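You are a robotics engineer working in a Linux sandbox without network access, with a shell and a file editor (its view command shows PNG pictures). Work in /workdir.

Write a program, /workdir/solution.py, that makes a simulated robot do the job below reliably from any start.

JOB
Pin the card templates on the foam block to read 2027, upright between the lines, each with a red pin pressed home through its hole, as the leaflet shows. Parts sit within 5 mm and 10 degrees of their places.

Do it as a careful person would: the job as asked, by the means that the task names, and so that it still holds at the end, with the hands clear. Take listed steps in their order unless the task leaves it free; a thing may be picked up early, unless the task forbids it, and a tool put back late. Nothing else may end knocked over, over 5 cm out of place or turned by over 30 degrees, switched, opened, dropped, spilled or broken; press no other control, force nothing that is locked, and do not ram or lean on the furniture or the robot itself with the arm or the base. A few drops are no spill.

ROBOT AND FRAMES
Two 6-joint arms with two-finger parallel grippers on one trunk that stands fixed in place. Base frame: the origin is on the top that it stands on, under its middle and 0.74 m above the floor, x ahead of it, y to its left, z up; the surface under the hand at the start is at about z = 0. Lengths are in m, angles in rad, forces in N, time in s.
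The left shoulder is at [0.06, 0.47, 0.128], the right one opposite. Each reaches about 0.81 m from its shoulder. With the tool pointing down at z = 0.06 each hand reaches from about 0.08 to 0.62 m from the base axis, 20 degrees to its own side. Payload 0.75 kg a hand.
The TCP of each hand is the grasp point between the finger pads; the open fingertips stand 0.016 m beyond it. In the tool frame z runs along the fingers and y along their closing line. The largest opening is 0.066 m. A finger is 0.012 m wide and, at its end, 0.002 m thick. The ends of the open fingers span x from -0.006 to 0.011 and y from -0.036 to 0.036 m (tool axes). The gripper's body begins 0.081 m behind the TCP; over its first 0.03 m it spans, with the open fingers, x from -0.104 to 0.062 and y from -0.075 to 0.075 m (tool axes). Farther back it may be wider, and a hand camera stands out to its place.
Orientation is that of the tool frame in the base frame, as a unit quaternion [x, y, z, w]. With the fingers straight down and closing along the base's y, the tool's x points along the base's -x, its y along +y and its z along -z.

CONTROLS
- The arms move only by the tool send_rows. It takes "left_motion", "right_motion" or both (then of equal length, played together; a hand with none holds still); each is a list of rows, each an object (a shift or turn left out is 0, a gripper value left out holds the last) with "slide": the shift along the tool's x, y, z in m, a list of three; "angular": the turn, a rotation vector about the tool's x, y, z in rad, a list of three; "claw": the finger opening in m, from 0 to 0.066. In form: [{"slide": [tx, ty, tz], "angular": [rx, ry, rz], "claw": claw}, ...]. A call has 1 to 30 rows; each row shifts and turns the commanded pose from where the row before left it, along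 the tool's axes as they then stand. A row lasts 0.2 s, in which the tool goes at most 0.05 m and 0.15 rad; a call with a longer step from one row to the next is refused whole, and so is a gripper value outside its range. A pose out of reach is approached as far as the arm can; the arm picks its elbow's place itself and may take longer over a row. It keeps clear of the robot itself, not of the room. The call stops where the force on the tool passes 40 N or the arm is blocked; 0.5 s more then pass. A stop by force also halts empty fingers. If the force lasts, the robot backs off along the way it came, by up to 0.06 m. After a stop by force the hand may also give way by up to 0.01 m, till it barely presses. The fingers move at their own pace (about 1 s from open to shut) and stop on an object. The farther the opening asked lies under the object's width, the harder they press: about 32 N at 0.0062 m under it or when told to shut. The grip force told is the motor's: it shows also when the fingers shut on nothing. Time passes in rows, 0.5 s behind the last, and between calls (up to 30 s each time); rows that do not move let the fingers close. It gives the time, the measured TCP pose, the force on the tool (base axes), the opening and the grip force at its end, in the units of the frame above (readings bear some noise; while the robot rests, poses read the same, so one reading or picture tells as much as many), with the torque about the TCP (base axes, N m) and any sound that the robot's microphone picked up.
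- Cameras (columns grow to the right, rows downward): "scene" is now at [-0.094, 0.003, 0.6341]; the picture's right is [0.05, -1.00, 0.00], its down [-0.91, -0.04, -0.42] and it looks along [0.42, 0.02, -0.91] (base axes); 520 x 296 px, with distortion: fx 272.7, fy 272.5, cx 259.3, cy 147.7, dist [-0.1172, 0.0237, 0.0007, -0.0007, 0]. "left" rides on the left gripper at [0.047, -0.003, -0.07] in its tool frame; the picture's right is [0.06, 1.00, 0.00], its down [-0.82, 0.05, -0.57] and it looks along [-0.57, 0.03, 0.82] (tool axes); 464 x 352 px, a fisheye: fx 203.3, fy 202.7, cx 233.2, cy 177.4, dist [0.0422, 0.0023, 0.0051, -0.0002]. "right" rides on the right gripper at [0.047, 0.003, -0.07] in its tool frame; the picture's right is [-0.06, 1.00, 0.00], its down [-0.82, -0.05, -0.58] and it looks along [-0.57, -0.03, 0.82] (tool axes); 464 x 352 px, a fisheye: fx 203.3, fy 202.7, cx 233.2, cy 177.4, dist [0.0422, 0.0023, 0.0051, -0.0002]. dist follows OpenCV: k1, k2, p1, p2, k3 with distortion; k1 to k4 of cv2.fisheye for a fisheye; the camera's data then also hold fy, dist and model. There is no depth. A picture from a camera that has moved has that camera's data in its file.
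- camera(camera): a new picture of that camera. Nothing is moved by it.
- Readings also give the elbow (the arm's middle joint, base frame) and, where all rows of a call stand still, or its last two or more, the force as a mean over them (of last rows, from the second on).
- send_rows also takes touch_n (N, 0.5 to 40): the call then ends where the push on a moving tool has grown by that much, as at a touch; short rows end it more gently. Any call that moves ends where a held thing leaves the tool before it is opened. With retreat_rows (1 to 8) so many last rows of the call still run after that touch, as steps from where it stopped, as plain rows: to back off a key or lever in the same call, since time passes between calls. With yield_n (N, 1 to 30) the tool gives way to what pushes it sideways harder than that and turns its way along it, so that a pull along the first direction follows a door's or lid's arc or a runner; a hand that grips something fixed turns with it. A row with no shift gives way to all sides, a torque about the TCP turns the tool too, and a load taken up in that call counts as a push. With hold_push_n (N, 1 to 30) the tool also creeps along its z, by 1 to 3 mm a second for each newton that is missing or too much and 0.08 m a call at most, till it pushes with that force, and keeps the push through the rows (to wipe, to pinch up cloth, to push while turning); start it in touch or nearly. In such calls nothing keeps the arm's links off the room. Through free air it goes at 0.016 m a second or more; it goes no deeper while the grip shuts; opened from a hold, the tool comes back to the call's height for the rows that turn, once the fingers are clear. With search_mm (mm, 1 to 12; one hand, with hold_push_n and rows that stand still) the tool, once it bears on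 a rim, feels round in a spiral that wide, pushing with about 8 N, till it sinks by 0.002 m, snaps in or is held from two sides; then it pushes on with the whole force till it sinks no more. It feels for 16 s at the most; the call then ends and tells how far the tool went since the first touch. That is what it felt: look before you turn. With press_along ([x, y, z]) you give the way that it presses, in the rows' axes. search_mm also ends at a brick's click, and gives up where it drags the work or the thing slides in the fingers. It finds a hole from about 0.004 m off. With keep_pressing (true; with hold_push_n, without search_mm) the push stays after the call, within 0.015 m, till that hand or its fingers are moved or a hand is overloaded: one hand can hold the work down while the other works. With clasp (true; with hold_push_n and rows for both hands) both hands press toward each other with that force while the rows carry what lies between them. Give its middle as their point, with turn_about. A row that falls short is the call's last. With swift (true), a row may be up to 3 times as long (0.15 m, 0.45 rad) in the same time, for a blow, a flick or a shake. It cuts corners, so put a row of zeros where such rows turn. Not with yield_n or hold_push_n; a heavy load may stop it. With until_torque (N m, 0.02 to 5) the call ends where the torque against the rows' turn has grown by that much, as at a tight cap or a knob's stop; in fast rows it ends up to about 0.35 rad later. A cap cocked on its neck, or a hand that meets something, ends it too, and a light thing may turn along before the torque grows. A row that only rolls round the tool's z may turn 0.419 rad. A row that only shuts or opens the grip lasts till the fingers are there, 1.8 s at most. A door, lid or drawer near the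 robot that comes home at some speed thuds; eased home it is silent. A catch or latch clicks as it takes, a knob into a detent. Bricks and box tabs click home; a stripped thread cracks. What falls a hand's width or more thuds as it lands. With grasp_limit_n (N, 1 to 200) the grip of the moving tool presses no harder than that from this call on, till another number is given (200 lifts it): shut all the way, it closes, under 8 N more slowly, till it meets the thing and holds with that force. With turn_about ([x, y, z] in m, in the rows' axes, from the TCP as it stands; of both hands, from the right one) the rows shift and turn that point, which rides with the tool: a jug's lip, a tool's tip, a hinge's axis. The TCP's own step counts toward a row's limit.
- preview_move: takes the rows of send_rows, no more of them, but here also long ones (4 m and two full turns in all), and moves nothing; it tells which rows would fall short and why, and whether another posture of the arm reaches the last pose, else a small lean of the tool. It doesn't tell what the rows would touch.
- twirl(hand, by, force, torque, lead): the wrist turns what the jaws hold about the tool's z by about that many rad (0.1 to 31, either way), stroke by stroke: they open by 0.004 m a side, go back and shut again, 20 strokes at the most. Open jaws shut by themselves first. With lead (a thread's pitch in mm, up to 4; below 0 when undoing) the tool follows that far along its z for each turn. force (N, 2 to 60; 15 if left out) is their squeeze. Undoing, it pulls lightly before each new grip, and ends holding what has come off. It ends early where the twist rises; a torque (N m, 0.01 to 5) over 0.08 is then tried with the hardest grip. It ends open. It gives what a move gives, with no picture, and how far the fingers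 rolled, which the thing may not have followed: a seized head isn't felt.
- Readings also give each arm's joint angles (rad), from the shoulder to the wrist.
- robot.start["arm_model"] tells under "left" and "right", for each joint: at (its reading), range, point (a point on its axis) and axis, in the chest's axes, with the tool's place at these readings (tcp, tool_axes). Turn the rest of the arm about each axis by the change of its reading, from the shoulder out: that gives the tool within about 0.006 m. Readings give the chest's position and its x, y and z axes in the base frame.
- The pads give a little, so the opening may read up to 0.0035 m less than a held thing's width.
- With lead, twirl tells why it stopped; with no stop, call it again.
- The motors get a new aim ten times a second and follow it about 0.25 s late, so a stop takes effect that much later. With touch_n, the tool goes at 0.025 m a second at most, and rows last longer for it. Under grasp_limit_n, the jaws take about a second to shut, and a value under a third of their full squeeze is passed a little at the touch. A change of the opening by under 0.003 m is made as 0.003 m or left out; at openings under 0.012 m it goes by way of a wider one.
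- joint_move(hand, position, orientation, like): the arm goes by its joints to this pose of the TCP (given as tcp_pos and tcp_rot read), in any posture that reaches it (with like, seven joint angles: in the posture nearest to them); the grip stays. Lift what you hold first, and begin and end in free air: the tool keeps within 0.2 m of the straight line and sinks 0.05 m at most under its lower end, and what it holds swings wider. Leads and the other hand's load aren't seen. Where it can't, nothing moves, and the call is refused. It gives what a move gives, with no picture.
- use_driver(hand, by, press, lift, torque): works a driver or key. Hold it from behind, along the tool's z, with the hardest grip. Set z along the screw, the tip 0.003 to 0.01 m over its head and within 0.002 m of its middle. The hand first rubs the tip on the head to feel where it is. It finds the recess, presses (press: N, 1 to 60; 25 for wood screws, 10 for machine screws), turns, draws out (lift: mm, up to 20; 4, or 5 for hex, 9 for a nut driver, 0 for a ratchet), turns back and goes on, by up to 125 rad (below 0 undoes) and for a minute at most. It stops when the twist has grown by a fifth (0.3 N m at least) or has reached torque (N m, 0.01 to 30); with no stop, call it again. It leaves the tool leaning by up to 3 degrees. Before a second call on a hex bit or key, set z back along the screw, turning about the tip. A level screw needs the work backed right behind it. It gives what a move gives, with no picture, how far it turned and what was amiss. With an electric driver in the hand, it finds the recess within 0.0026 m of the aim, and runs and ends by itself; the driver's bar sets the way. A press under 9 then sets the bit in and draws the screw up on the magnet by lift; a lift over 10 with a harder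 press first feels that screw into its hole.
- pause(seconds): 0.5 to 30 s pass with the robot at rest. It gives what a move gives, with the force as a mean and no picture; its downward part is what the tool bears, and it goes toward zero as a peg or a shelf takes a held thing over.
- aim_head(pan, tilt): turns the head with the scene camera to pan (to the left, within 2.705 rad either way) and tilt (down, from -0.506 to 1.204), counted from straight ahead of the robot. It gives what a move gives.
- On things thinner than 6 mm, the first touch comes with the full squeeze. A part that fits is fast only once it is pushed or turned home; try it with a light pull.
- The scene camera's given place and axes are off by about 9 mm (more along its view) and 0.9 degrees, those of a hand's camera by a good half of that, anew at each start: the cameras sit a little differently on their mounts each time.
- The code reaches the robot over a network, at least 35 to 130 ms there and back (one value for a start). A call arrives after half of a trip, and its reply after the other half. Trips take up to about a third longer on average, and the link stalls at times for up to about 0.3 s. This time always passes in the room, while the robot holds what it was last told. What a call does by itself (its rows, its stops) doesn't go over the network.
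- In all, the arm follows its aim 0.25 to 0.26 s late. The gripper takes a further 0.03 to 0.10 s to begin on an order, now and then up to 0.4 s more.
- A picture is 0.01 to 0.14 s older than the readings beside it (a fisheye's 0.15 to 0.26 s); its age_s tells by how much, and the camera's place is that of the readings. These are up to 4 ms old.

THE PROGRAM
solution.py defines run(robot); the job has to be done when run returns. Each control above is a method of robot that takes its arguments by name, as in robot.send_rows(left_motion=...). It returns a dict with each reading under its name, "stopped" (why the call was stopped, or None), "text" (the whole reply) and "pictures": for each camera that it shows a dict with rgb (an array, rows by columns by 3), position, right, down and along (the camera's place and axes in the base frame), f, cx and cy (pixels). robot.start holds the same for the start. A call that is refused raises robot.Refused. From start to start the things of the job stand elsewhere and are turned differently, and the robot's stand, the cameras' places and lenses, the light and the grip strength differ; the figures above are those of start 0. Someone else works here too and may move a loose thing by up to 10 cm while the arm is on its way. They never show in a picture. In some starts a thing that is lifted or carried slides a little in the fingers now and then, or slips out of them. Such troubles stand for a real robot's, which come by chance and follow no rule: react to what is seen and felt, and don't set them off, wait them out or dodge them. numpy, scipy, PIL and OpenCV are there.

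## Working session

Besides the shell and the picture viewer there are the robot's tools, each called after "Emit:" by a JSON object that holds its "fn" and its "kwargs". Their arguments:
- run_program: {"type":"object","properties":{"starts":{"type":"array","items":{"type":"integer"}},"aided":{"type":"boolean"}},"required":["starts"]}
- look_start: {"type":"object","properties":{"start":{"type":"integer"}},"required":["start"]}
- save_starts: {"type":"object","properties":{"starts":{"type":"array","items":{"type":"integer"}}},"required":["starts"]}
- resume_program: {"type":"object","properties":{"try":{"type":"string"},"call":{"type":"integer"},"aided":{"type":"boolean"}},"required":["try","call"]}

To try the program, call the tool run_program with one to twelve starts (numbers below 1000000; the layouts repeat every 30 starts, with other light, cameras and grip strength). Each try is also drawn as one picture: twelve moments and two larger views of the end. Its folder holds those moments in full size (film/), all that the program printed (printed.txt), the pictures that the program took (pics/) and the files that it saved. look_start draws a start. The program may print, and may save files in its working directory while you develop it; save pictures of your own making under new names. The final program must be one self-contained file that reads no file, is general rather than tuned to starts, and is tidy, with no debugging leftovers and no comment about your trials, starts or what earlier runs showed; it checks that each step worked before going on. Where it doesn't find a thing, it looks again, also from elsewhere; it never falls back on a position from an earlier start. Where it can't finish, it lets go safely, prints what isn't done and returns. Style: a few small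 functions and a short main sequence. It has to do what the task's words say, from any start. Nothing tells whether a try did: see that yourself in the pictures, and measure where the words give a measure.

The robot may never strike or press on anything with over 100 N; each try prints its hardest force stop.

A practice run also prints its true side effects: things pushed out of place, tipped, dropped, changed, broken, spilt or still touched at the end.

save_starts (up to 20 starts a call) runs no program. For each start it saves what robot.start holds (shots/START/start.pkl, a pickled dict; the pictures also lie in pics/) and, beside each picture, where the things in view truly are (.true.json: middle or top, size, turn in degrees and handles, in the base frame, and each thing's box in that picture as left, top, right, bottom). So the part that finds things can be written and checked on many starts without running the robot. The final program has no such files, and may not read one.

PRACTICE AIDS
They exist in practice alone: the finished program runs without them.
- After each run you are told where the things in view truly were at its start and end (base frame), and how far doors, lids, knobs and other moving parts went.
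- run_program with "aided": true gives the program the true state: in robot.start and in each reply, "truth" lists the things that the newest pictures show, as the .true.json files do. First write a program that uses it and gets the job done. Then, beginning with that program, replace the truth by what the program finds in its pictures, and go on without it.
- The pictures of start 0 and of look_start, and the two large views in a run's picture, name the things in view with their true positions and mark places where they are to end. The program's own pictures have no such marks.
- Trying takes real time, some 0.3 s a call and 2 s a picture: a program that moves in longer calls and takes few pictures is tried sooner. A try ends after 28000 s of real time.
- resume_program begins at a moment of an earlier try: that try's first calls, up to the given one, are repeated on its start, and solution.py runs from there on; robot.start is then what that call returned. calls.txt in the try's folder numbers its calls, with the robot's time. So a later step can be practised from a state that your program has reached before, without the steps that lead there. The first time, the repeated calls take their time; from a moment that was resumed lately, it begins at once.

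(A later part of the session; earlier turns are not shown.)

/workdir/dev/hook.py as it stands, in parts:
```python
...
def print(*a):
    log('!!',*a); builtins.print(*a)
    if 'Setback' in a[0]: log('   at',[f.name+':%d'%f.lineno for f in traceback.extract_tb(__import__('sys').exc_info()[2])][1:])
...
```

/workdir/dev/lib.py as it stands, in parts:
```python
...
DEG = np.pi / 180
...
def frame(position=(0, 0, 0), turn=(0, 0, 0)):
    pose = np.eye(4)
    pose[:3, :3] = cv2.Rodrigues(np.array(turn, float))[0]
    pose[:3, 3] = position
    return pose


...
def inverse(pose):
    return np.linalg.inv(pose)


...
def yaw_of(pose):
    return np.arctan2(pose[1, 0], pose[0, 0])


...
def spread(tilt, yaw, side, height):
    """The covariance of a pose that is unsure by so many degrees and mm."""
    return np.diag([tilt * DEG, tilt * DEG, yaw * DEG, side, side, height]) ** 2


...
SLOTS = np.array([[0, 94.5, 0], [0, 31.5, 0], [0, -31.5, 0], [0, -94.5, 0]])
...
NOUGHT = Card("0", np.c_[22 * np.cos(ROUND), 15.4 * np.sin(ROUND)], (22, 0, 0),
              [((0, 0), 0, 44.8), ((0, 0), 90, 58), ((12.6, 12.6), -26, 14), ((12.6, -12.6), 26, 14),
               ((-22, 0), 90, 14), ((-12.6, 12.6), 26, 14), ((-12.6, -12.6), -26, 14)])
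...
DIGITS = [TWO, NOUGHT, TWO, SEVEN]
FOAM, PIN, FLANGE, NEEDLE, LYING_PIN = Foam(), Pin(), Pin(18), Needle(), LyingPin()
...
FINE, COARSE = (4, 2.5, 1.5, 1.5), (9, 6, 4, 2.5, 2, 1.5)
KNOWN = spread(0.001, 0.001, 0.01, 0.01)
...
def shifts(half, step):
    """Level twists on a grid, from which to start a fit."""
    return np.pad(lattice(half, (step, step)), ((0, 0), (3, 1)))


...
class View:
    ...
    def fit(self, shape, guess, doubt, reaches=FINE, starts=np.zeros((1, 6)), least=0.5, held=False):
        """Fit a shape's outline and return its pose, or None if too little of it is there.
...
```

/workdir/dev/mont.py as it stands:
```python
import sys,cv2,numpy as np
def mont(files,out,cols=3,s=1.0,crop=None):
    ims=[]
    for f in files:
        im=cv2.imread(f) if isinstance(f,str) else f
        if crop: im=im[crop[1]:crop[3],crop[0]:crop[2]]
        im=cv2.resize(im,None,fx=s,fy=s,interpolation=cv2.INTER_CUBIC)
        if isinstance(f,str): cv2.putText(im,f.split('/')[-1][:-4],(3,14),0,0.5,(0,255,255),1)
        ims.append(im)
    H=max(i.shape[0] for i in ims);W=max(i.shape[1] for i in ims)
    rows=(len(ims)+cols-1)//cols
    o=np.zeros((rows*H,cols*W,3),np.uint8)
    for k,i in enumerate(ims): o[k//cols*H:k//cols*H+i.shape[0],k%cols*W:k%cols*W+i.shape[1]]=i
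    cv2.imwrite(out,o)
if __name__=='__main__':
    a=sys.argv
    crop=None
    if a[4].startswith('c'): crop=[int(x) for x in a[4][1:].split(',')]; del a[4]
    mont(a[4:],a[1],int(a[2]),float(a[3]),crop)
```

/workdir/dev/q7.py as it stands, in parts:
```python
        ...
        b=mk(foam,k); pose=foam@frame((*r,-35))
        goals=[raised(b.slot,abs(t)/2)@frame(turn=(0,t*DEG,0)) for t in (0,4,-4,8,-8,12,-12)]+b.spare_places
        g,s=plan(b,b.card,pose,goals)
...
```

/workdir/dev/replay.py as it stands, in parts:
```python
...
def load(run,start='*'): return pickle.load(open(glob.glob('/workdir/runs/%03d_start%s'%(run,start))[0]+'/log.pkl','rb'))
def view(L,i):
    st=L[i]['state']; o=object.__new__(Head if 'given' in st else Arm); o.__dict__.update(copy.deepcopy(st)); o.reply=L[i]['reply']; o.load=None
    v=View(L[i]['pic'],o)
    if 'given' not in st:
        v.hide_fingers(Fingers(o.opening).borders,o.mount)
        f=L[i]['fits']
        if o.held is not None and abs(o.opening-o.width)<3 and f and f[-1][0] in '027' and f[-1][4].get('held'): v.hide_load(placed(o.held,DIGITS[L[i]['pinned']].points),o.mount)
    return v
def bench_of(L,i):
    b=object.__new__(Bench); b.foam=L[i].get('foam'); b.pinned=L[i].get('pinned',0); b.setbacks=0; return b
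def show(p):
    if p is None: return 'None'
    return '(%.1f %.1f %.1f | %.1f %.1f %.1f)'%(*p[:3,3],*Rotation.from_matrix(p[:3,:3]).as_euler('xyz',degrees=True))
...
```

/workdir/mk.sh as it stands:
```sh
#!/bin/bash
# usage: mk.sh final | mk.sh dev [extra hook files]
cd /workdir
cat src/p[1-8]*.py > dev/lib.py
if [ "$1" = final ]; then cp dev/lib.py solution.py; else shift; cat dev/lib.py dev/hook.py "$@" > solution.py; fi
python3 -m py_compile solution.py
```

```bash
cd /workdir && mkdir -p old/c10 && cp src/* old/c10/ && ./mk.sh dev && cd dev && sed 's/(0,4,-4,8,-8,12,-12)/(0,)/' q7.py > q7a.py && (time python3 q7a.py > q7a.out 2>&1 &) ; cd /workdir/dev && time python3 q7.py > q7.out 2>&1; sleep 20; echo ALL; cut -c1-110 q7.out; echo FLAT; cut -c1-140 q7a.out
```

```text
ALL
(131, 0) 4s
   l w44 h0 l19>h0 l19 t0 r59 | pin h-25 l29>h-35 l29 | lying h90 l35>h-34 l54
   l w44 h0 l19>h0 l19 t0 r32 | pin h-25 l29>h-35 l29 | lying h90 l35>h-34 l54
   l w44 h0 l19>h0 l19 t0 r29 | pin h-25 l29>h-35 l29 | lying h90 l35>h-34 l54
   l w14 h90 l19>h90 l23 t11 r17 | pin h-25 l29>h-35 l29 | lying h90 l35>h-34 l54
(131, 50) 3s
   l w44 h0 l19>h0 l19 t0 r71 | pin h-25 l40>h-34 l40 | lying h90 l35>h-34 l54
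   l w44 h0 l19>h0 l19 t0 r44 | pin h-25 l29>h-35 l29 | lying h90 l35>h-34 l54
   l w44 h0 l19>h0 l19 t0 r41 | pin h-25 l29>h-35 l29 | lying h90 l35>h-34 l54
   l w46 h0 l19>h0 l19 t0 r35 | pin h-25 l29>h-35 l29 | lying h90 l35>h-34 l54
(131, -50) 6s
   l w44 h0 l19>h0 l19 t0 r47 | pin h-25 l29>h-35 l29 | lying h90 l35>h-34 l54
   l w44 h0 l19>h0 l19 t0 r20 | pin h-25 l29>h-35 l29 | lying h90 l35>h-34 l54
   l w14 h90 l19>h90 l23 t11 r18 | pin h-25 l29>h-35 l29 | lying h90 l35>h-34 l54
   l w14 h90 l19>h90 l19 t0 r84 RELAY[100   0] r w14 h-26 l19>h-26 l19 t0 r55 | pin h-25 l29>h-35 l29 | lying 
(181, 0) 3s
   l w44 h0 l19>h0 l19 t0 r99 | pin h-25 l29>h-35 l29 | lying h90 l35>h-34 l54
   l w44 h0 l19>h0 l19 t0 r81 | pin h-25 l29>h-35 l29 | lying h90 l35>h-34 l54
   l w44 h0 l19>h0 l19 t0 r33 | pin h-25 l29>h-35 l29 | lying h90 l35>h-34 l54
   l w14 h90 l19>h90 l19 t0 r25 | pin h-25 l29>h-35 l29 | lying h90 l35>h-34 l54
(181, 50) 3s
   l w44 h0 l19>h0 l19 t0 r91 | pin h-25 l29>h-64 l30 | lying h90 l35>h-34 l54
   l w44 h0 l19>h0 l19 t0 r93 | pin h-25 l29>h-35 l29 | lying h90 l35>h-34 l54
   l w44 h0 l19>h0 l19 t0 r77 | pin h-25 l29>h-35 l29 | lying h90 l35>h-34 l54
   l w14 h90 l19>h90 l19 t0 r37 | pin h-25 l29>h-35 l29 | lying h90 l35>h-34 l54
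(231, -100) 4s
   l w44 h0 l19>h0 l19 t0 r36 | pin h-25 l29>h-35 l29 | lying h90 l35>h-34 l54
   l w58 h90 l19>h90 l19 t0 r56 | pin h-25 l29>h-35 l29 | lying h90 l35>h-34 l54
   l w58 h90 l26>h90 l26 t0 r39 | pin h-25 l29>h-35 l29 | lying h90 l35>h-34 l54
   l w14 h90 l34>h90 l34 t7 r16 | pin h-25 l29>h-35 l29 | lying h90 l35>h-34 l54
(231, 50) 9s
   l w44 h0 l19>h0 l19 t0 r83 | pin h-25 l29>h-64 l30 | lying -
   l w44 h0 l19>h0 l19 t0 r99 | pin h-25 l29>h-50 l29 | lying h90 l35>h-34 l54
   l w44 h0 l19>h0 l19 t0 r56 | pin h-25 l29>h-35 l29 | lying h90 l35>h-34 l54
   l w14 h90 l19>h90 l19 t0 r86 | pin h-25 l29>h-35 l29 | lying h90 l35>h-34 l54
(231, 100) 8s
   l w44 h0 l19>h0 l19 t0 r63 | pin h-25 l40>h-78 l40 | lying -
   l w44 h0 l19>h0 l19 t0 r86 | pin h-25 l29>h-64 l30 | lying h90 l35>h-49 l54
   l w44 h0 l19>h0 l19 t0 r46 | pin h-25 l29>h-35 l29 | lying h90 l35>h-34 l54
   l w14 h90 l19>h90 l19 t0 r98 | pin h-25 l29>h-35 l29 | lying h90 l35>h-34 l54
FLAT
(131, 0) 4s
   l w44 h0 l19>h0 l19 t0 r59 | pin h-25 l29>h-35 l29 | lying h90 l35>h-34 l54
   l w44 h0 l19>h0 l19 t0 r32 | pin h-25 l29>h-35 l29 | lying h90 l35>h-34 l54
   l w44 h0 l19>h0 l19 t0 r29 | pin h-25 l29>h-35 l29 | lying h90 l35>h-34 l54
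   l w14 h90 l19>h90 l19 t0 r96 RELAY[100   0] r w14 h-26 l19>h-26 l19 t0 r43 | pin h-25 l29>h-35 l29 | lying h90 l35>h-34 l54
(131, 50) 3s
   l w44 h0 l19>h0 l19 t0 r71 | pin h-25 l40>h-34 l40 | lying h90 l35>h-34 l54
   l w44 h0 l19>h0 l19 t0 r44 | pin h-25 l29>h-35 l29 | lying h90 l35>h-34 l54
   l w44 h0 l19>h0 l19 t0 r41 | pin h-25 l29>h-35 l29 | lying h90 l35>h-34 l54
   l w46 h0 l19>h0 l19 t0 r35 | pin h-25 l29>h-35 l29 | lying h90 l35>h-34 l54
(131, -50) 4s
   l w44 h0 l19>h0 l19 t0 r47 | pin h-25 l29>h-35 l29 | lying h90 l35>h-34 l54
   l w44 h0 l19>h0 l19 t0 r20 | pin h-25 l29>h-35 l29 | lying h90 l35>h-34 l54
   l w44 h0 l10>h0 l10 t0 r21 RELAY[100   0] r w14 h-45 l19>h-45 l19 t0 r36 | pin h-25 l29>h-35 l29 | lying h90 l35>h-34 l54
   l w14 h90 l19>h90 l19 t0 r84 RELAY[100   0] r w14 h-26 l19>h-26 l19 t0 r55 | pin h-25 l29>h-35 l29 | lying h90 l35>h-34 l54
(181, 0) 3s
   l w44 h0 l19>h0 l19 t0 r99 | pin h-25 l29>h-35 l29 | lying h90 l35>h-34 l54
   l w44 h0 l19>h0 l19 t0 r81 | pin h-25 l29>h-35 l29 | lying h90 l35>h-34 l54
   l w44 h0 l19>h0 l19 t0 r33 | pin h-25 l29>h-35 l29 | lying h90 l35>h-34 l54
   l w14 h90 l19>h90 l19 t0 r25 | pin h-25 l29>h-35 l29 | lying h90 l35>h-34 l54
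(181, 50) 3s
   l w44 h0 l19>h0 l19 t0 r91 | pin h-25 l29>h-64 l30 | lying h90 l35>h-34 l54
   l w44 h0 l19>h0 l19 t0 r93 | pin h-25 l29>h-35 l29 | lying h90 l35>h-34 l54
   l w44 h0 l19>h0 l19 t0 r77 | pin h-25 l29>h-35 l29 | lying h90 l35>h-34 l54
   l w14 h90 l19>h90 l19 t0 r37 | pin h-25 l29>h-35 l29 | lying h90 l35>h-34 l54
(231, -100) 4s
   l w44 h0 l19>h0 l19 t0 r36 | pin h-25 l29>h-35 l29 | lying h90 l35>h-34 l54
   l w58 h90 l19>h90 l19 t0 r56 | pin h-25 l29>h-35 l29 | lying h90 l35>h-34 l54
   l w58 h90 l26>h90 l26 t0 r39 | pin h-25 l29>h-35 l29 | lying h90 l35>h-34 l54
   l w14 h90 l26>h90 l26 t0 r36 RELAY[100   0] r w14 h90 l19>h90 l19 t0 r57 | pin h-25 l29>h-35 l29 | lying h90 l35>h-34 l54
(231, 50) 7s
   l w44 h0 l19>h0 l19 t0 r83 | pin h-25 l29>h-64 l30 | lying -
   l w44 h0 l19>h0 l19 t0 r99 | pin h-25 l29>h-50 l29 | lying h90 l35>h-34 l54
   l w44 h0 l19>h0 l19 t0 r56 | pin h-25 l29>h-35 l29 | lying h90 l35>h-34 l54
   l w14 h90 l19>h90 l19 t0 r86 | pin h-25 l29>h-35 l29 | lying h90 l35>h-34 l54
(231, 100) 8s
   l w44 h0 l19>h0 l19 t0 r63 | pin h-25 l40>h-78 l40 | lying -
   l w44 h0 l19>h0 l19 t0 r86 | pin h-25 l29>h-64 l30 | lying h90 l35>h-49 l54
   l w44 h0 l19>h0 l19 t0 r46 | pin h-25 l29>h-35 l29 | lying h90 l35>h-34 l54
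   l w14 h90 l19>h90 l19 t0 r98 | pin h-25 l29>h-35 l29 | lying h90 l35>h-34 l54
real	0m36.706s
user	0m31.972s
sys	0m0.123s

real	0m41.360s
user	0m35.631s
sys	0m0.155s
```

```bash
cd /workdir && for d in runs/027_* runs/028_*; do echo "== $d"; grep -v "^    v" $d/log.txt | awk '/^SLOT 3/{f=1} f' | grep -E "SLOT|pick (left|right) 7|place tilt|set_down|RESULT card|Setback|#" | cut -c1-110 | tr '\n' ';' | sed 's/  */ /g'; echo; done
```

```text
== runs/027_start15
SLOT 3 call 266 t 371; pick left 7 w 14 h89 l19 call 274; place tilt 0 h89 l18 call 288; RESULT card 3 [ 0.1 -1.2] yaw 0.8 True;!! Setback at digit 4: something is in the right hand's way.;SLOT 3 call 326 t 464; RESULT card 3 [-0.1 -1. ] yaw 0.3 True;
== runs/027_start24
SLOT 3 call 261 t 356; pick left 7 w 46 h0 l20 call 269; place tilt 0 h0 l19 call 283; RESULT card 3 [0.9 0.6] yaw 1.9 True;
== runs/027_start29
SLOT 3 call 289 t 405; pick left 7 w 14 h89 l19 call 301; place tilt 0 h88 l18 call 315; RESULT card 3 [0.4 1.5] yaw 0.5 True;
== runs/027_start31
SLOT 3 call 263 t 369;!! Setback at digit 4: no hand can get to the 7.;SLOT 3 call 279 t 403; pick left 7 w 14 h89 l19 call 285; set_down left 7 (100.0 -0.0 -42.0 | -0.0 0.0 0.0) call 299; pick right 7 w 14 h-27 l20 call 315; place tilt 0 h-26 l19 call 330; #331 stopped in row 3 (right hand): the held thing left the tool; the commanded pose is now the measured one;!! Setback at digit 4: stopped in row 3 (right hand): the held thing left the tool; the commanded pose is now ;SLOT 3 call 342 t 513; pick right 7 w 14 h-36 l20 call 348; place tilt 0 h-26 l19 call 363; RESULT card 3 [ 0.9 -0.4] yaw 0.4 True;
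== runs/027_start32
SLOT 3 call 264 t 392; pick left 7 w 14 h90 l33 call 273; place tilt 4 h88 l35 call 287; RESULT card 3 [-0.4 -0.2] yaw 3.1 True;!! Setback at digit 4: the pin is not seen where it should be.;SLOT 3 call 384 t 574; RESULT card 3 [0.4 0.1] yaw 3.8 True;
== runs/027_start33
SLOT 3 call 267 t 377; pick left 7 w 14 h89 l19 call 275; place tilt 12 h89 l20 call 289; RESULT card 3 [-0.2 2.1] yaw 2.0 False; pick right 7 w 14 h-24 l20 call 303; place tilt 0 h-26 l18 call 318; RESULT card 3 [0.6 0.5] yaw -0.6 True;
== runs/027_start34
SLOT 3 call 263 t 381; pick left 7 w 14 h90 l33 call 271; place tilt 8 h90 l33 call 285; RESULT card 3 [-1. 0.4] yaw 1.2 True;
== runs/027_start35
SLOT 3 call 266 t 384; pick left 7 w 14 h89 l19 call 274; place tilt 12 h89 l21 call 288; RESULT card 3 [-1.3 0.3] yaw 3.9 True;
== runs/027_start36
SLOT 3 call 266 t 363; pick left 7 w 14 h89 l19 call 274; place tilt 0 h89 l18 call 288; RESULT card 3 [-0.5 0.2] yaw 0.5 True;
== runs/027_start37
SLOT 3 call 262 t 377; pick left 7 w 14 h89 l26 call 270; place tilt 12 h88 l27 call 284; RESULT card 3 [-0.7 0.9] yaw 2.8 True;
== runs/027_start38
SLOT 3 call 265 t 379; pick left 7 w 14 h89 l19 call 273; set_down left 7 (100.0 0.0 -42.0 | 0.0 0.0 -0.0) call 287; pick right 7 w 14 h89 l9 call 303; place tilt 0 h90 l8 call 319; RESULT card 3 [0.5 0.8] yaw 0.5 True;
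== runs/027_start39
SLOT 3 call 261 t 363; pick left 7 w 46 h0 l19 call 269; place tilt 0 h0 l20 call 283; RESULT card 3 [0.6 0.7] yaw 1.4 True;
== runs/028_start100
SLOT 3 call 262 t 386; pick left 7 w 14 h89 l33 call 270; place tilt 4 h89 l32 call 284; RESULT card 3 [-0.1 1.8] yaw 1.2 True;
== runs/028_start101
SLOT 3 call 280 t 424; pick left 7 w 14 h89 l19 call 288; set_down left 7 (100.0 0.0 -42.0 | 0.0 0.0 0.0) call 302; pick right 7 w 14 h90 l0 call 318; place tilt 0 h90 l1 call 334; RESULT card 3 [0.3 1. ] yaw -0.3 True;
== runs/028_start102
SLOT 3 call 262 t 372; pick left 7 w 14 h90 l19 call 270; set_down left 7 (100.0 0.0 -42.0 | -0.0 0.0 0.0) call 284; pick right 7 w 14 h-26 l20 call 300; place tilt 0 h-27 l19 call 315; RESULT card 3 [ 0.1 -0.9] yaw -0.5 True;
== runs/028_start103
SLOT 3 call 269 t 371; pick left 7 w 14 h91 l19 call 277; set_down left 7 (100.0 0.0 -42.0 | -0.0 0.0 -0.0) call 291; pick right 7 w 14 h-24 l20 call 307; place tilt 0 h-26 l19 call 322; RESULT card 3 [ 0.6 -0.6] yaw -0.4 True;
== runs/028_start104
SLOT 3 call 267 t 385; pick left 7 w 14 h89 l26 call 275; place tilt 12 h89 l27 call 289; RESULT card 3 [-0.6 -0.1] yaw 0.2 True;
== runs/028_start105
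SLOT 3 call 264 t 359; pick left 7 w 14 h90 l19 call 272; place tilt 0 h90 l18 call 286; RESULT card 3 [0. 1.2] yaw 1.0 True;
== runs/028_start106
SLOT 3 call 261 t 360; pick left 7 w 14 h89 l19 call 269; place tilt 8 h88 l19 call 283; RESULT card 3 [-0.1 2.2] yaw -1.3 False; pick right 7 w 14 h-28 l20 call 298; place tilt 0 h-27 l18 call 313; RESULT card 3 [ 0.7 -0.9] yaw -0.3 True;
== runs/028_start107
SLOT 3 call 263 t 369; pick left 7 w 14 h89 l26 call 271; place tilt 12 h88 l27 call 285; RESULT card 3 [-0.6 0.4] yaw 2.8 True;
== runs/028_start108
SLOT 3 call 309 t 419; pick left 7 w 46 h0 l19 call 317; place tilt 0 h0 l19 call 331; RESULT card 3 [-0.2 1. ] yaw 1.1 True;
== runs/028_start109
SLOT 3 call 262 t 379; pick left 7 w 14 h90 l19 call 270; place tilt 12 h89 l20 call 284;!! Setback at digit 4: the block is not seen where it should be.; set_down left 7 (100.0 0.0 -42.0 | -0.0 0.0 -0.0) call 290;!! Setback at digit 4: something is in the left hand's way.; at ['orient:887', 'find_foam:719', 'scenes:845', 'park:827', 'g:1323', 'set_down:838', 'descend:656']; set_down left 7 (100.0 0.0 -42.0 | -0.0 0.0 -0.0) call 295;!! Setback at digit 4: something is in the left hand's way.; at ['orient:887', 'find_foam:719', 'scenes:845', 'park:827', 'g:1323', 'set_down:838', 'descend:656']; set_down left 7 (100.0 0.0 -42.0 | -0.0 0.0 -0.0) call 301;!! Setback at digit 4: something is in the left hand's way.; at ['orient:887', 'find_foam:719', 'scenes:845', 'park:827', 'g:1323', 'set_down:838', 'descend:656']; set_down left 7 (100.0 0.0 -42.0 | -0.0 0.0 -0.0) call 307;!! Setback at digit 4: something is in the left hand's way.; at ['orient:887', 'find_foam:719', 'scenes:845', 'park:827', 'g:1323', 'set_down:838', 'descend:656']; set_down left 7 (100.0 0.0 -42.0 | -0.0 0.0 -0.0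) call 313;!! Setback at digit 4: something is in the left hand's way.; at ['orient:887', 'find_foam:719', 'scenes:845', 'park:827', 'g:1323', 'set_down:838', 'descend:656']; set_down left 7 (100.0 0.0 -42.0 | -0.0 0.0 -0.0) call 319;!! Setback at digit 4: something is in the left hand's way.; at ['orient:887', 'find_foam:719', 'scenes:845', 'park:827', 'g:1323', 'set_down:838', 'descend:656']; set_down left 7 (100.0 0.0 -42.0 | -0.0 0.0 -0.0) call 325;!! Setback at digit 4: something is in the left hand's way.; at ['orient:887', 'find_foam:719', 'scenes:845', 'park:827', 'g:1323', 'set_down:838', 'descend:656']; set_down left 7 (100.0 0.0 -42.0 | -0.0 0.0 -0.0) call 331; set_down left 7 (100.0 0.0 -42.0 | -0.0 0.0 -0.0) call 337; set_down left 7 (100.0 0.0 -42.0 | -0.0 0.0 -0.0) call 343;
== runs/028_start110
SLOT 3 call 294 t 417; pick left 7 w 14 h89 l26 call 302; place tilt 8 h89 l26 call 316; RESULT card 3 [-0.1 0.3] yaw 2.0 True;
== runs/028_start120
SLOT 3 call 263 t 371; pick left 7 w 14 h89 l19 call 271; set_down left 7 (100.0 -0.0 -42.0 | -0.0 0.0 0.0) call 285; pick right 7 w 14 h-27 l20 call 301; place tilt 0 h-26 l19 call 316; RESULT card 3 [ 0.4 -0.1] yaw -0.7 True; set_down right pin (100.0 -60.0 -42.0 | 0.0 0.0 90.0) call 351;
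```

```bash
cd /workdir && grep -l "left the tool" runs/*/log.txt; for d in runs/02[4-8]_*; do grep -v "^    v" $d/log.txt | grep -A5 -E "pick (left|right) . w 14" | grep -E "pick|miss|grip|inhand|left the" | tr '\n' ';' | sed 's/  */ /g; s/pick/\npick/g' | grep -E "pick right|left the" | sed "s|^|$(basename $d) |" | cut -c1-260; done
```

```text
runs/022_start10/log.txt
runs/024_start11/log.txt
runs/026_start24/log.txt
runs/026_start28/log.txt
runs/027_start31/log.txt
024_start10 pick right 2 w 14 h-66 l20 call 271; miss [1. 0.4 3.1] F [-0.1 0.5 3.3]; grip 13.4 8.0; 
024_start11 pick left 7 w 14 h-26 l0 call 359; miss [ 0.6 -0.4 2.2] F [ 0.7 -0.4 11.6]; grip 13.6 9.1; #376 stopped in row 8 (left hand): the held thing left the tool; the commanded pose is now the measured one;!! Setback at digit 4: stopped in row 8 (left han
024_start11 pick right 7 w 14 h-25 l19 call 422; miss [0.6 1.5 2.4] F [1. 2.1 8. ]; grip 13.3 8.4; inhand shift (0.9 1.3 -0.3 | 0.5 0.5 -0.4) 13.3;
025_start17 pick right 2 w 14 h-44 l20 call 508; at ['g:1263', 'lay_card:989', 'lift:899', 'g:1263', '
025_start17 pick right 2 w 14 h-43 l27 call 526; miss [-0.2 0.7 2.1] F [-0.6 1. 2.7]; grip 13.3 9.4; 
025_start18 pick right 7 w 14 h-29 l20 call 509; miss [-0.2 -0.2 3.2] F [-1.5 0.9 3.4]; grip 13.3 9.0;
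025_start19 pick right 7 w 14 h-25 l20 call 639; miss [-0.1 0.4 2.5] F [0.5 0.4 2.5]; grip 13.3 8.7;
025_start21 pick right 7 w 14 h90 l19 call 465; miss [-0.6 0.5 3.2] F [0.4 1. 2.8]; grip 13.7 8.3; inhand shift (0.5 1.1 1.1 | 1.0 -2.0 2.0) 13.3;
025_start22 pick right 7 w 14 h90 l19 call 432; miss [-0.6 -0.1 2.8] F [0.2 1.6 2.6]; grip 13.4 8.4;
026_start19 pick right 7 w 14 h-27 l27 call 364; miss [-0.9 1. 2.9] F [ 5.7 12.5 1. ]; grip 13.3 8.8;
026_start28 pick left 2 w 14 h65 l26 call 276; miss [ 0.8 -0.2 1. ] F [ 0.4 -1.1 3.1]; #287 stopped in row 2 (left hand): the held thing left the tool; the commanded pose is now the measured one;!! Setback at digit 3: stopped in row 2 (left hand): the held thi
027_start31 pick right 7 w 14 h-27 l20 call 315; miss [0.5 0.5 2.9] F [3.4 0.9 8.9]; grip 13.5 8.2; #331 stopped in row 3 (right hand): the held thing left the tool; the commanded pose is now the measured one;!! Setback at digit 4: stopped in row 3 (right hand
027_start31 pick right 7 w 14 h-36 l20 call 348; miss [0.4 0.4 2.8] F [-0.4 -2.9 5.9]; grip 13.5 8.8;
027_start33 pick right 7 w 14 h-24 l20 call 303; miss [-0.2 0.7 2.6] F [0.3 0.7 3.4]; grip 13.3 7.9;
027_start38 pick right 7 w 14 h89 l9 call 303; miss [-0.8 0.4 2.2] F [-0.7 0.7 5.9]; grip 13.5 8.8;
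028_start101 pick right 7 w 14 h90 l0 call 318; miss [-0.1 0.4 2.4] F [0.9 2.9 9.9]; grip 13.3 10.2;
028_start102 pick right 7 w 14 h-26 l20 call 300; miss [ 1.1 -0. 2.8] F [-2.1 -5.6 4.3]; grip 13.2 9.7;
028_start103 pick right 7 w 14 h-24 l20 call 307; miss [0.1 1. 2.6] F [2.9 1.9 9.2]; grip 13.4 8.9;
028_start106 pick right 7 w 14 h-28 l20 call 298; miss [-0.4 0.5 2.9] F [0.1 2.1 2.4]; grip 13.3 9.2;
028_start120 pick right 7 w 14 h-27 l20 call 301; miss [0.3 0.1 2.6] F [2.6 0.1 9.7]; grip 13.3 8.2;
```

```bash
cd /workdir && cat dev/replay.py dev/ed.py && grep -v "^    v" runs/028_start108/log.txt | cut -c1-260
```

```text
import sys,pickle,glob,copy; sys.path.insert(0,'/workdir/dev')
from lib import *
from mont import mont
np.set_printoptions(precision=2,suppress=True,linewidth=200)
def load(run,start='*'): return pickle.load(open(glob.glob('/workdir/runs/%03d_start%s'%(run,start))[0]+'/log.pkl','rb'))
def view(L,i):
    st=L[i]['state']; o=object.__new__(Head if 'given' in st else Arm); o.__dict__.update(copy.deepcopy(st)); o.reply=L[i]['reply']; o.load=None
    v=View(L[i]['pic'],o)
    if 'given' not in st:
        v.hide_fingers(Fingers(o.opening).borders,o.mount)
        f=L[i]['fits']
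        if o.held is not None and abs(o.opening-o.width)<3 and f and f[-1][0] in '027' and f[-1][4].get('held'): v.hide_load(placed(o.held,DIGITS[L[i]['pinned']].points),o.mount)
    return v
def bench_of(L,i):
    b=object.__new__(Bench); b.foam=L[i].get('foam'); b.pinned=L[i].get('pinned',0); b.setbacks=0; return b
def show(p):
    if p is None: return 'None'
    return '(%.1f %.1f %.1f | %.1f %.1f %.1f)'%(*p[:3,3],*Rotation.from_matrix(p[:3,:3]).as_euler('xyz',degrees=True))
def crop(v,items,half=36,s=6,centre=None):
    cam=v.camera; px=[v.trace(sh,p,cam,1.5)[3] for sh,p in items]
    c=np.round(px[0].mean(0) if centre is None else centre).astype(int)-half
    im=cv2.warpAffine(v.lens['rgb'][...,::-1].copy(),np.array([[s,0,-c[0]*s],[0,s,-c[1]*s]],float),(2*half*s,)*2,flags=cv2.INTER_CUBIC)
    for q,col in zip(px,[(0,255,0),(255,255,0),(255,0,255)]):
        for u in np.round((q-c)*s).astype(int): cv2.circle(im,tuple(u.tolist()),1 if s>3 else 0,col,-1)
    return im
def sub(path, old, new, count=1):
    path='/workdir/'+path; s=open(path).read(); assert old in s, (path, old); open(path,'w').write(s.replace(old,new,count))
SLOT 0 call 16 t 32
  found card (114.9 179.3 -34.9 | 0.0 0.0 -0.5)
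  pick left 2 w 44 h0 l20 call 22
  miss [0.4 0.1 0.1] F [0.9 0.2 1.8]
  grip 43.2 9.1
  place tilt 0 h0 l19 call 36
 RESULT card 0 [ 0.8 -0.4] yaw 0.8 True
  found Pin (25.7 -269.9 -39.5 | 0.0 0.0 0.2)
  pick right Pin w 11.5 h-25 l40 call 57
  miss [ 0.  -0.4 -0.3] F [0.7 0.2 2.2]
  grip 11.2 29.3
  two-view (-1.6 -0.3 -0.2 | -0.4 0.7 0.0) tip [-1.8  1.   7.6] tilt 0.8 []
  two-view (-0.2 0.3 0.0 | 0.7 0.8 0.0) tip [0.2 1.1 8.1] tilt 1.2 []
  two-view (1.2 -0.5 0.2 | -1.0 -1.6 -0.0) tip [ 0.5 -1.3  2. ] tilt 0.9 []
  push h-34 l38 [1.  0.2 3.7] 3:[1.6 1.4 2.2]3 6:2.3/10 8:2.2/10 0:[1.6 1.3 2.2]5 False
  two-view (-1.2 0.4 -0.1 | 1.0 1.9 0.0) tip [-1.1  2.8  9.6] tilt 2.0 []
  two-view (0.6 0.0 -0.0 | -0.2 -1.9 0.0) tip [ 0.8 -0.7  6.2] tilt 1.0 []
  two-view (0.1 -0.2 -0.0 | -0.6 0.2 -0.0) tip [ 0.2 -1.6  4. ] tilt 0.1 []
  push h-35 l38 [1.  0.9 3.2] 3:[1.7 2.4 2.6]5 6:2.6/7 8:2.6/8 10:2.6/12 0:[1.8 2.3 2.6]2 False
  two-view (-0.2 -0.1 0.0 | -0.1 0.2 -0.0) tip [-1.6  0.9  7.2] tilt 0.2 []
  two-view (-0.1 0.0 -0.1 | -0.2 -0.3 -0.0) tip [-0.1  0.5  7.1] tilt 0.1 []
  two-view (-0.5 0.0 0.2 | 0.3 2.3 -0.0) tip [-0.5  0.4  3. ] tilt 2.3 []
  push h-35 l38 [ 0.6 -0.9 -0.4] 3:[ 0.3 -2.2  0.2]-0 6:-0.8/0 8:-1.0/2 10:-1.4/4 11:-1.5/6 12:-5.0/4 13:-6.4/6 14:-8.9/7 15:-13.4/7* 16:-16.8/11 0:[  1.4  -0.9 -14. ]-1 True
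 RESULT pin 0 [  0.3  -0.2 -13.2] m 0.89
SLOT 1 call 141 t 188
  found card (9.7 182.4 -34.9 | 0.0 0.0 0.1)
  pick left 0 w 44.8 h0 l20 call 149
  miss [ 0.4 -0.5  0. ] F [0.4 0.  1.6]
  grip 44.3 8.6
  place tilt 0 h0 l19 call 163
 RESULT card 1 [-0.3  0. ] yaw 1.2 True
  found Pin (28.1 -245.4 -39.5 | 0.0 0.0 0.2)
  pick right Pin w 11.5 h-25 l29 call 184
  miss [-0.3 -0.5 -0.7] F [-0.3 -0.6  1.8]
  grip 11.2 29.5
  two-view (-1.5 -0.5 -1.0 | 0.1 -0.4 -0.0) tip [-3.4  1.9  9.2] tilt 0.9 []
  two-view (-0.1 -0.0 0.0 | 0.0 0.1 -0.0) tip [-0.5  0.2  6.6] tilt 0.7 []
  two-view (0.0 -0.0 -0.1 | -0.2 -0.3 0.0) tip [-0.2  0.7  5.5] tilt 0.8 []
  push h-35 l29 [-0.6 -0.3 -0.6] 3:[ 0.3 -1.1 -0.7]0 6:-0.9/3 8:-1.1/3 10:-2.0/4 11:-3.3/6 12:-6.8/5 13:-11.0/8 14:-14.6/6* 0:[  0.3  -0.8 -14. ]-1 True
 RESULT pin 1 [ -0.8   0.4 -13.6] m 0.93
SLOT 2 call 227 t 306
  found card (9.9 259.5 -35.0 | 0.0 0.0 -0.2)
  pick left 2 w 44 h0 l20 call 235
  miss [ 0.2 -0.1  0. ] F [0.4 0.1 1.9]
  grip 42.8 8.3
  place tilt 0 h0 l20 call 249
 RESULT card 2 [ 1.2 -1. ] yaw 0.7 True
  found Pin (27.0 -216.4 -39.5 | 0.0 0.0 0.2)
  pick right Pin w 11.5 h-25 l29 call 270
  miss [ 0.2  0.3 -0.4] F [0.8 0.8 1.7]
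  grip 11.2 28.8
  two-view (-1.2 0.3 -0.9 | -0.3 -1.0 0.0) tip [-0.7  2.3 11.3] tilt 1.4 []
  two-view (0.1 0.1 -0.0 | 0.2 -0.0 -0.0) tip [ 1.2 -0.1  5.3] tilt 1.5 []
  two-view (0.2 0.0 0.1 | -0.0 -0.0 0.0) tip [1.7 0.1 4.2] tilt 1.5 []
  push h-34 l29 [ 1.1 -0.9 -0.1] 3:[ 1.2 -1.  -1.9]3 6:-6.7/5 8:-12.7/5* 10:-17.1/10 0:[  0.9  -0.7 -16.2]7 True
 RESULT pin 2 [  0.2  -0.7 -12.9] m 0.92
SLOT 3 call 309 t 419
  found card (111.5 254.4 -35.0 | 0.0 0.0 -0.1)
  pick left 7 w 46 h0 l19 call 317
  miss [ 0.3 -0.7 -0.1] F [-0.2  0.5  2.2]
  grip 45.4 7.9
  place tilt 0 h0 l19 call 331
 RESULT card 3 [-0.2  1. ] yaw 1.1 True
  found Pin (26.2 -187.2 -39.5 | 0.0 0.0 0.2)
  pick right Pin w 11.5 h-25 l29 call 352
  miss [ 0.6  0.1 -0.1] F [1.2 1.7 2.5]
  grip 11.2 29.1
  two-view (-1.6 0.8 -0.9 | 0.9 0.2 0.0) tip [-2.8  3.   9. ] tilt 0.9 []
  two-view (0.5 -0.2 0.0 | -0.5 -1.2 0.0) tip [0.2 1.5 6.3] tilt 1.1 []
  two-view (0.0 -0.0 0.0 | -0.0 0.1 -0.0) tip [0.3 1.4 4.8] tilt 1.0 []
  push h-35 l29 [ 0.3 -0.1 -1. ] 3:[ 0.2 -0.2 -3.1]5 6:-7.1/5 8:-13.0/5* 10:-16.9/10 0:[  0.7  -0.5 -16.6]9 True
 RESULT pin 3 [ -0.1   1.  -12.2] m 0.97
!! All four digits are pinned.
END cpu 45 views 133 t 541
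```

```bash
cd /workdir/dev && cat > n1.py <<'E'
from replay import *
import sys
run,start=int(sys.argv[1]),sys.argv[2]
L=load(run,start)
for i,l in enumerate(L):
    if l['pinned']<1 or l['foam'] is None: continue
    v=view(L,i); b=bench_of(L,i)
    f=[x[0] for x in l['fits']]
    if 'Foam' not in f: continue
    if v.fit(FOAM,b.foam,KNOWN,(14,*COARSE[:4]),shifts((10,10),10)) is None: continue
    slot=b.foam@frame(SLOTS[1])
    p=v.fit(NOUGHT,slot,spread(0.01,8,3,0.1),COARSE,np.outer(np.arange(-10,11,5)*DEG,[0,0,1,0,0,0]))
    if p is not None: print(i,'call',l['call'],l['state'].get('side','h'),'pinned',l['pinned'],show(inverse(slot)@p),'m %.2f'%v.match,'sd %.1f'%(np.sqrt(v.doubt[2,2])/DEG))
E
python3 n1.py 28 108
```

```text
61 call 172 left pinned 1 (-3.1 0.1 0.1 | -0.0 0.0 -8.8) m 0.62 sd 0.6
62 call 177 left pinned 1 (-0.2 -0.4 -0.0 | 0.0 -0.0 1.2) m 1.00 sd 0.3
63 call 181 h pinned 1 (-0.5 -0.6 -0.0 | -0.0 0.0 1.1) m 1.00 sd 1.3
69 call 201 left pinned 1 (-0.1 -0.4 -0.0 | -0.0 -0.0 5.2) m 0.99 sd 1.8
70 call 202 right pinned 1 (-0.2 -1.1 -0.0 | -0.0 -0.0 0.8) m 0.97 sd 0.6
71 call 204 right pinned 1 (-0.2 -0.8 -0.1 | -0.0 -0.0 0.8) m 1.00 sd 0.5
72 call 207 right pinned 1 (-0.2 -0.6 -0.0 | -0.0 0.0 0.5) m 0.92 sd 0.5
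73 call 208 left pinned 1 (-0.2 -0.4 -0.0 | -0.0 -0.0 4.6) m 0.99 sd 1.5
74 call 210 right pinned 1 (-0.2 -0.7 -0.0 | -0.0 -0.0 0.4) m 0.89 sd 0.5
75 call 211 left pinned 1 (-0.2 -0.6 -0.0 | -0.0 -0.0 4.6) m 0.99 sd 1.4
76 call 213 right pinned 1 (-0.2 -0.8 -0.0 | -0.0 0.0 0.2) m 0.89 sd 0.5
77 call 214 left pinned 1 (-0.1 -0.7 -0.0 | -0.0 -0.0 3.7) m 0.99 sd 1.4
78 call 227 left pinned 1 (0.2 -3.2 0.0 | -0.0 -0.0 8.5) m 0.93 sd 1.3
79 call 232 h pinned 2 (0.1 -3.1 -0.0 | -0.0 0.0 5.8) m 0.95 sd 1.3
86 call 253 left pinned 2 (0.1 -3.7 -0.0 | -0.0 0.0 4.9) m 0.92 sd 0.6
87 call 255 left pinned 2 (0.3 -3.4 -0.0 | -0.0 0.0 4.9) m 0.84 sd 0.6
88 call 258 left pinned 2 (0.2 -3.4 -0.0 | -0.0 0.0 4.6) m 0.74 sd 0.8
89 call 263 left pinned 2 (0.2 -3.7 -0.0 | -0.0 0.0 5.6) m 0.90 sd 0.5
90 call 267 h pinned 2 (0.2 -3.2 -0.0 | -0.0 0.0 6.2) m 0.95 sd 1.3
96 call 287 left pinned 2 (0.2 -3.3 -0.0 | 0.0 -0.0 8.4) m 0.92 sd 1.1
97 call 288 right pinned 2 (0.1 -3.8 -0.0 | -0.0 -0.0 5.0) m 0.90 sd 0.8
98 call 290 right pinned 2 (0.2 -3.8 -0.0 | -0.0 -0.0 5.3) m 0.92 sd 0.7
99 call 293 right pinned 2 (0.1 -3.9 -0.0 | -0.0 -0.0 4.8) m 0.90 sd 0.7
100 call 294 left pinned 2 (0.2 -3.2 -0.0 | 0.0 -0.0 7.7) m 0.92 sd 1.0
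101 call 296 right pinned 2 (0.1 -3.9 -0.0 | -0.0 -0.0 4.5) m 0.89 sd 0.8
102 call 297 left pinned 2 (0.3 -3.2 -0.0 | 0.0 -0.0 7.3) m 0.91 sd 0.9
103 call 299 right pinned 2 (0.1 -3.8 -0.0 | -0.0 -0.0 4.5) m 0.89 sd 0.9
104 call 300 left pinned 2 (0.1 -3.3 -0.0 | 0.0 -0.0 8.1) m 0.92 sd 0.9
105 call 309 left pinned 2 (0.3 -3.6 -0.0 | 0.0 -0.0 7.7) m 0.91 sd 0.9
106 call 314 h pinned 3 (0.3 -3.7 -0.0 | -0.0 0.0 7.7) m 0.95 sd 1.3
113 call 335 left pinned 3 (0.4 -4.8 0.0 | 0.0 -0.0 5.7) m 0.91 sd 0.9
114 call 337 left pinned 3 (0.4 -4.9 -0.0 | -0.0 -0.0 6.0) m 0.90 sd 0.9
115 call 340 left pinned 3 (0.3 -5.0 -0.0 | -0.0 -0.0 5.4) m 0.90 sd 0.9
116 call 345 left pinned 3 (0.4 -4.6 -0.0 | -0.0 -0.0 5.3) m 0.91 sd 0.8
117 call 349 h pinned 3 (0.3 -3.7 -0.0 | -0.0 0.0 7.2) m 0.94 sd 1.3
123 call 370 left pinned 3 (0.3 -2.4 -0.0 | 0.0 -0.0 8.4) m 0.91 sd 0.7
124 call 371 right pinned 3 (0.1 -4.2 -0.0 | -0.0 -0.0 6.3) m 0.91 sd 1.5
125 call 373 right pinned 3 (0.2 -4.3 -0.0 | 0.0 -0.0 5.4) m 0.91 sd 1.3
126 call 376 right pinned 3 (0.3 -4.4 0.0 | 0.0 -0.0 4.8) m 0.88 sd 1.8
127 call 377 left pinned 3 (0.4 -3.4 -0.0 | 0.0 -0.0 8.9) m 0.91 sd 0.6
128 call 379 right pinned 3 (0.2 -3.8 -0.0 | 0.0 -0.0 3.3) m 0.86 sd 2.1
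129 call 380 left pinned 3 (0.4 -4.0 -0.0 | 0.0 -0.0 8.7) m 0.90 sd 0.6
130 call 382 right pinned 3 (0.3 -4.0 -0.0 | 0.0 -0.0 4.3) m 0.83 sd 2.4
131 call 383 left pinned 3 (0.4 -4.4 -0.0 | 0.0 -0.0 8.8) m 0.91 sd 0.6
132 call 392 left pinned 3 (0.5 -4.1 -0.0 | 0.0 -0.0 8.4) m 0.91 sd 0.6
```

```bash
cd /workdir && ls runs/028_start108 | grep -v "^v" ; cat runs/028_start108/printed.txt | head; sed -n 205,230p runs/028_start108/calls.txt | cut -c1-250; ls runs | tail -5
```

```text
calls.txt
film
film.png
log.pkl
log.txt
pics
printed.txt
sends.pkl
solution.py
All four digits are pinned.
205 281.1 s send_rows
206 282.1 s send_rows
207 282.1 s camera
208 282.5 s camera
209 284.0 s send_rows
210 284.1 s camera
211 284.4 s camera
212 286.0 s send_rows
213 286.1 s camera
214 286.4 s camera
215 288.2 s send_rows
216 289.8 s send_rows
217 291.4 s send_rows
218 293.0 s send_rows
219 294.6 s send_rows
220 296.1 s send_rows
221 297.7 s send_rows
222 299.3 s send_rows
223 300.9 s send_rows
224 302.5 s send_rows
225 303.6 s send_rows
226 305.8 s send_rows
227 305.9 s camera
228 309.6 s send_rows
229 310.6 s send_rows
230 315.4 s send_rows
028_start108
028_start109
028_start110
028_start120
029_start108
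```

```bash
cd /workdir/dev && cat > n2.py <<'E'
from replay import *
import sys,glob
for d in sorted(glob.glob('/workdir/runs/02[5678]_*')):
    L=pickle.load(open(d+'/log.pkl','rb')); out=[]
    for k in range(4):
        idx=[i for i,l in enumerate(L) if l['pinned']==k and l['state'].get('side')=='left' and any(f[0]=='Pin' for f in l['fits']) and l['fits'][0][0]=='Foam']
        last=[i for i in idx if L[i]['fits'][-1][0]=='Pin' and len(L[i]['fits'])==4 and not L[i]['fits'][-1][4].get('held')]
        if not last: out.append('-'); continue
        i=last[-1]; j=[x for x in range(i) if L[x]['state'].get('side')=='left' and L[x]['pinned']==k][-1]; ps=[]
        for n in (j,i):
            v=view(L,n); b=bench_of(L,n)
            v.fit(FOAM,b.foam,KNOWN,(14,*COARSE[:4]),shifts((10,10),10))
            p=v.fit(DIGITS[k],b.slot,spread(0.01,8,3,0.1),COARSE,np.outer(np.arange(-10,11,5)*DEG,[0,0,1,0,0,0]))
            ps.append(p)
        if any(p is None for p in ps): out.append('?'); continue
        m=inverse(ps[0])@ps[1]
        out.append('%5.1f %5.1f %5.1f'%(m[0,3],m[1,3],yaw_of(m)/DEG))
    print(d[-12:],' | '.join(out),flush=True)
E
time python3 n2.py
```

```text
/025_start15 - | - | - | -
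/025_start16 - | - | - | -
/025_start17 - | - | - | -
/025_start18 - | - | - | -
/025_start19 - | - | - | -
/025_start20 - | - | - | -
/025_start21 - | - | - | -
/025_start22 - | - | - | -
/026_start15  -1.4  -0.1   1.3 |   0.2  -2.0   2.4 |   0.3  -0.4   0.6 |   0.5  -0.0   0.0
/026_start16  -0.5  -0.0   0.1 |   0.3  -0.3   0.0 | - | -
/026_start19   0.6  -0.3   0.5 |  -0.4  -0.2   0.8 |  -0.2  -0.6   1.8 |  -0.0  -0.3   0.5
/026_start23   0.1   0.3  -0.1 | - | - | -
/026_start24  -0.0   0.0  -0.3 |   0.0  -0.7  -0.7 |   0.2  -0.3   0.2 |  -0.1  -0.5  -0.0
/026_start26  -0.7  -0.4  -1.9 |   0.2   0.5  -1.8 | - | -
/026_start27   0.2  -0.4   0.7 |   0.1  -0.4  -1.1 | - | -
/026_start28   0.2  -0.0  -0.8 |   0.1  -0.1   0.8 | - | -
/027_start15  -0.2  -1.3  -0.9 |   0.1  -1.1   0.6 |   0.5  -1.0  -0.6 |  -0.4  -0.4   1.8
/027_start24   0.0  -0.2   0.4 |   0.0  -0.9  -0.7 |   0.0  -0.3   0.3 |  -0.3  -0.7   0.4
/027_start29  -0.3   0.2   0.3 |  -0.2  -0.5  -1.2 |  -0.1  -0.5   0.0 |  -0.1  -1.1   0.7
/027_start31   0.3  -0.4   0.1 |  -0.2  -0.9  -0.5 |  -0.1  -0.6  -0.1 |  -0.0  -0.2   0.2
/027_start32  -0.2  -0.0   0.3 |  -0.6  -0.1   0.3 |   0.0  -0.5  -0.0 |  -0.3   0.9  -0.2
/027_start33   0.0  -0.4  -0.2 |  -0.0  -0.8  -1.3 |  -0.2  -0.2   0.1 |  -0.0  -0.1  -0.2
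/027_start34  -0.1  -0.4   0.7 |   0.4  -0.1   1.4 |   0.3  -0.6   0.5 |   0.4  -0.4  -0.0
/027_start35   0.1   0.5  -0.1 |  -0.3  -0.6   0.6 |  -0.2  -0.9  -0.7 |   0.5  -0.7   0.4
/027_start36  -0.2  -0.3   0.0 |   0.1  -0.1   0.3 |   0.0   0.6  -0.4 |   0.2  -0.2   0.3
/027_start37   0.8  -0.3   0.2 |  -0.2   0.1   0.4 |   0.2  -0.1   0.9 |   0.2  -0.4   0.1
/027_start38  -0.1   0.0  -0.2 |   0.2  -0.4   0.8 |   0.2  -1.2   0.6 |   0.0  -0.6   0.5
/027_start39   0.0  -0.1   0.6 |   0.3  -0.4  -0.6 |  -0.0  -0.5  -0.0 |   0.2  -0.3   0.2
028_start100   0.2  -0.0  -0.5 |  -0.5  -0.6   0.7 |  -0.1  -0.0   0.6 |   0.0  -0.9   0.8
028_start101  -0.4  -0.4   0.4 |  -0.2  -0.3  -0.7 |   1.6  -0.4   0.8 |   0.0  -0.3  -0.3
028_start102  -0.6  -0.9  -0.9 |  -0.2  -0.4   0.2 |  -0.1  -0.2   0.1 |  -0.0   0.2   0.6
028_start103   0.1  -0.2   0.7 |  -0.1   0.1  -1.3 |   0.3  -0.1   0.5 |   0.1   0.6  -0.9
028_start104  -0.0  -0.1  -0.7 |  -0.2  -0.1  -1.8 |  -0.6  -0.1  -0.3 |   0.0  -0.1  -0.3
028_start105  -0.3  -0.8  -0.0 |  -1.0  -1.0  -0.4 |   0.3  -0.5   0.2 |   0.3  -0.9   0.5
028_start106  -0.1  -0.2   0.2 |   0.2  -0.4  -0.9 |   0.0   0.4  -0.1 |   0.3   0.2   0.2
028_start107   0.0   0.2  -0.0 |  -0.3  -0.2   0.6 |   0.1  -0.2  -0.3 |   0.1  -0.6   0.0
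028_start108  -1.0  -0.8  -2.6 |   0.1  -2.5   4.8 |  -0.1  -0.5   0.6 |   0.5  -0.1   0.7
028_start109   0.1  -0.6  -0.4 |  -0.5  -0.4   0.5 |  -0.1   0.0   0.2 | -
028_start110  -0.2  -0.2  -0.1 |  -0.7  -0.3   1.7 |   0.0   0.5   0.4 |   0.1   0.2  -0.6
028_start120   0.1  -0.5   0.7 |   0.1  -0.1   2.8 |  -0.2  -0.4   0.5 |  -0.0  -0.1   0.0
real	0m49.253s
user	0m41.133s
sys	0m1.965s
```

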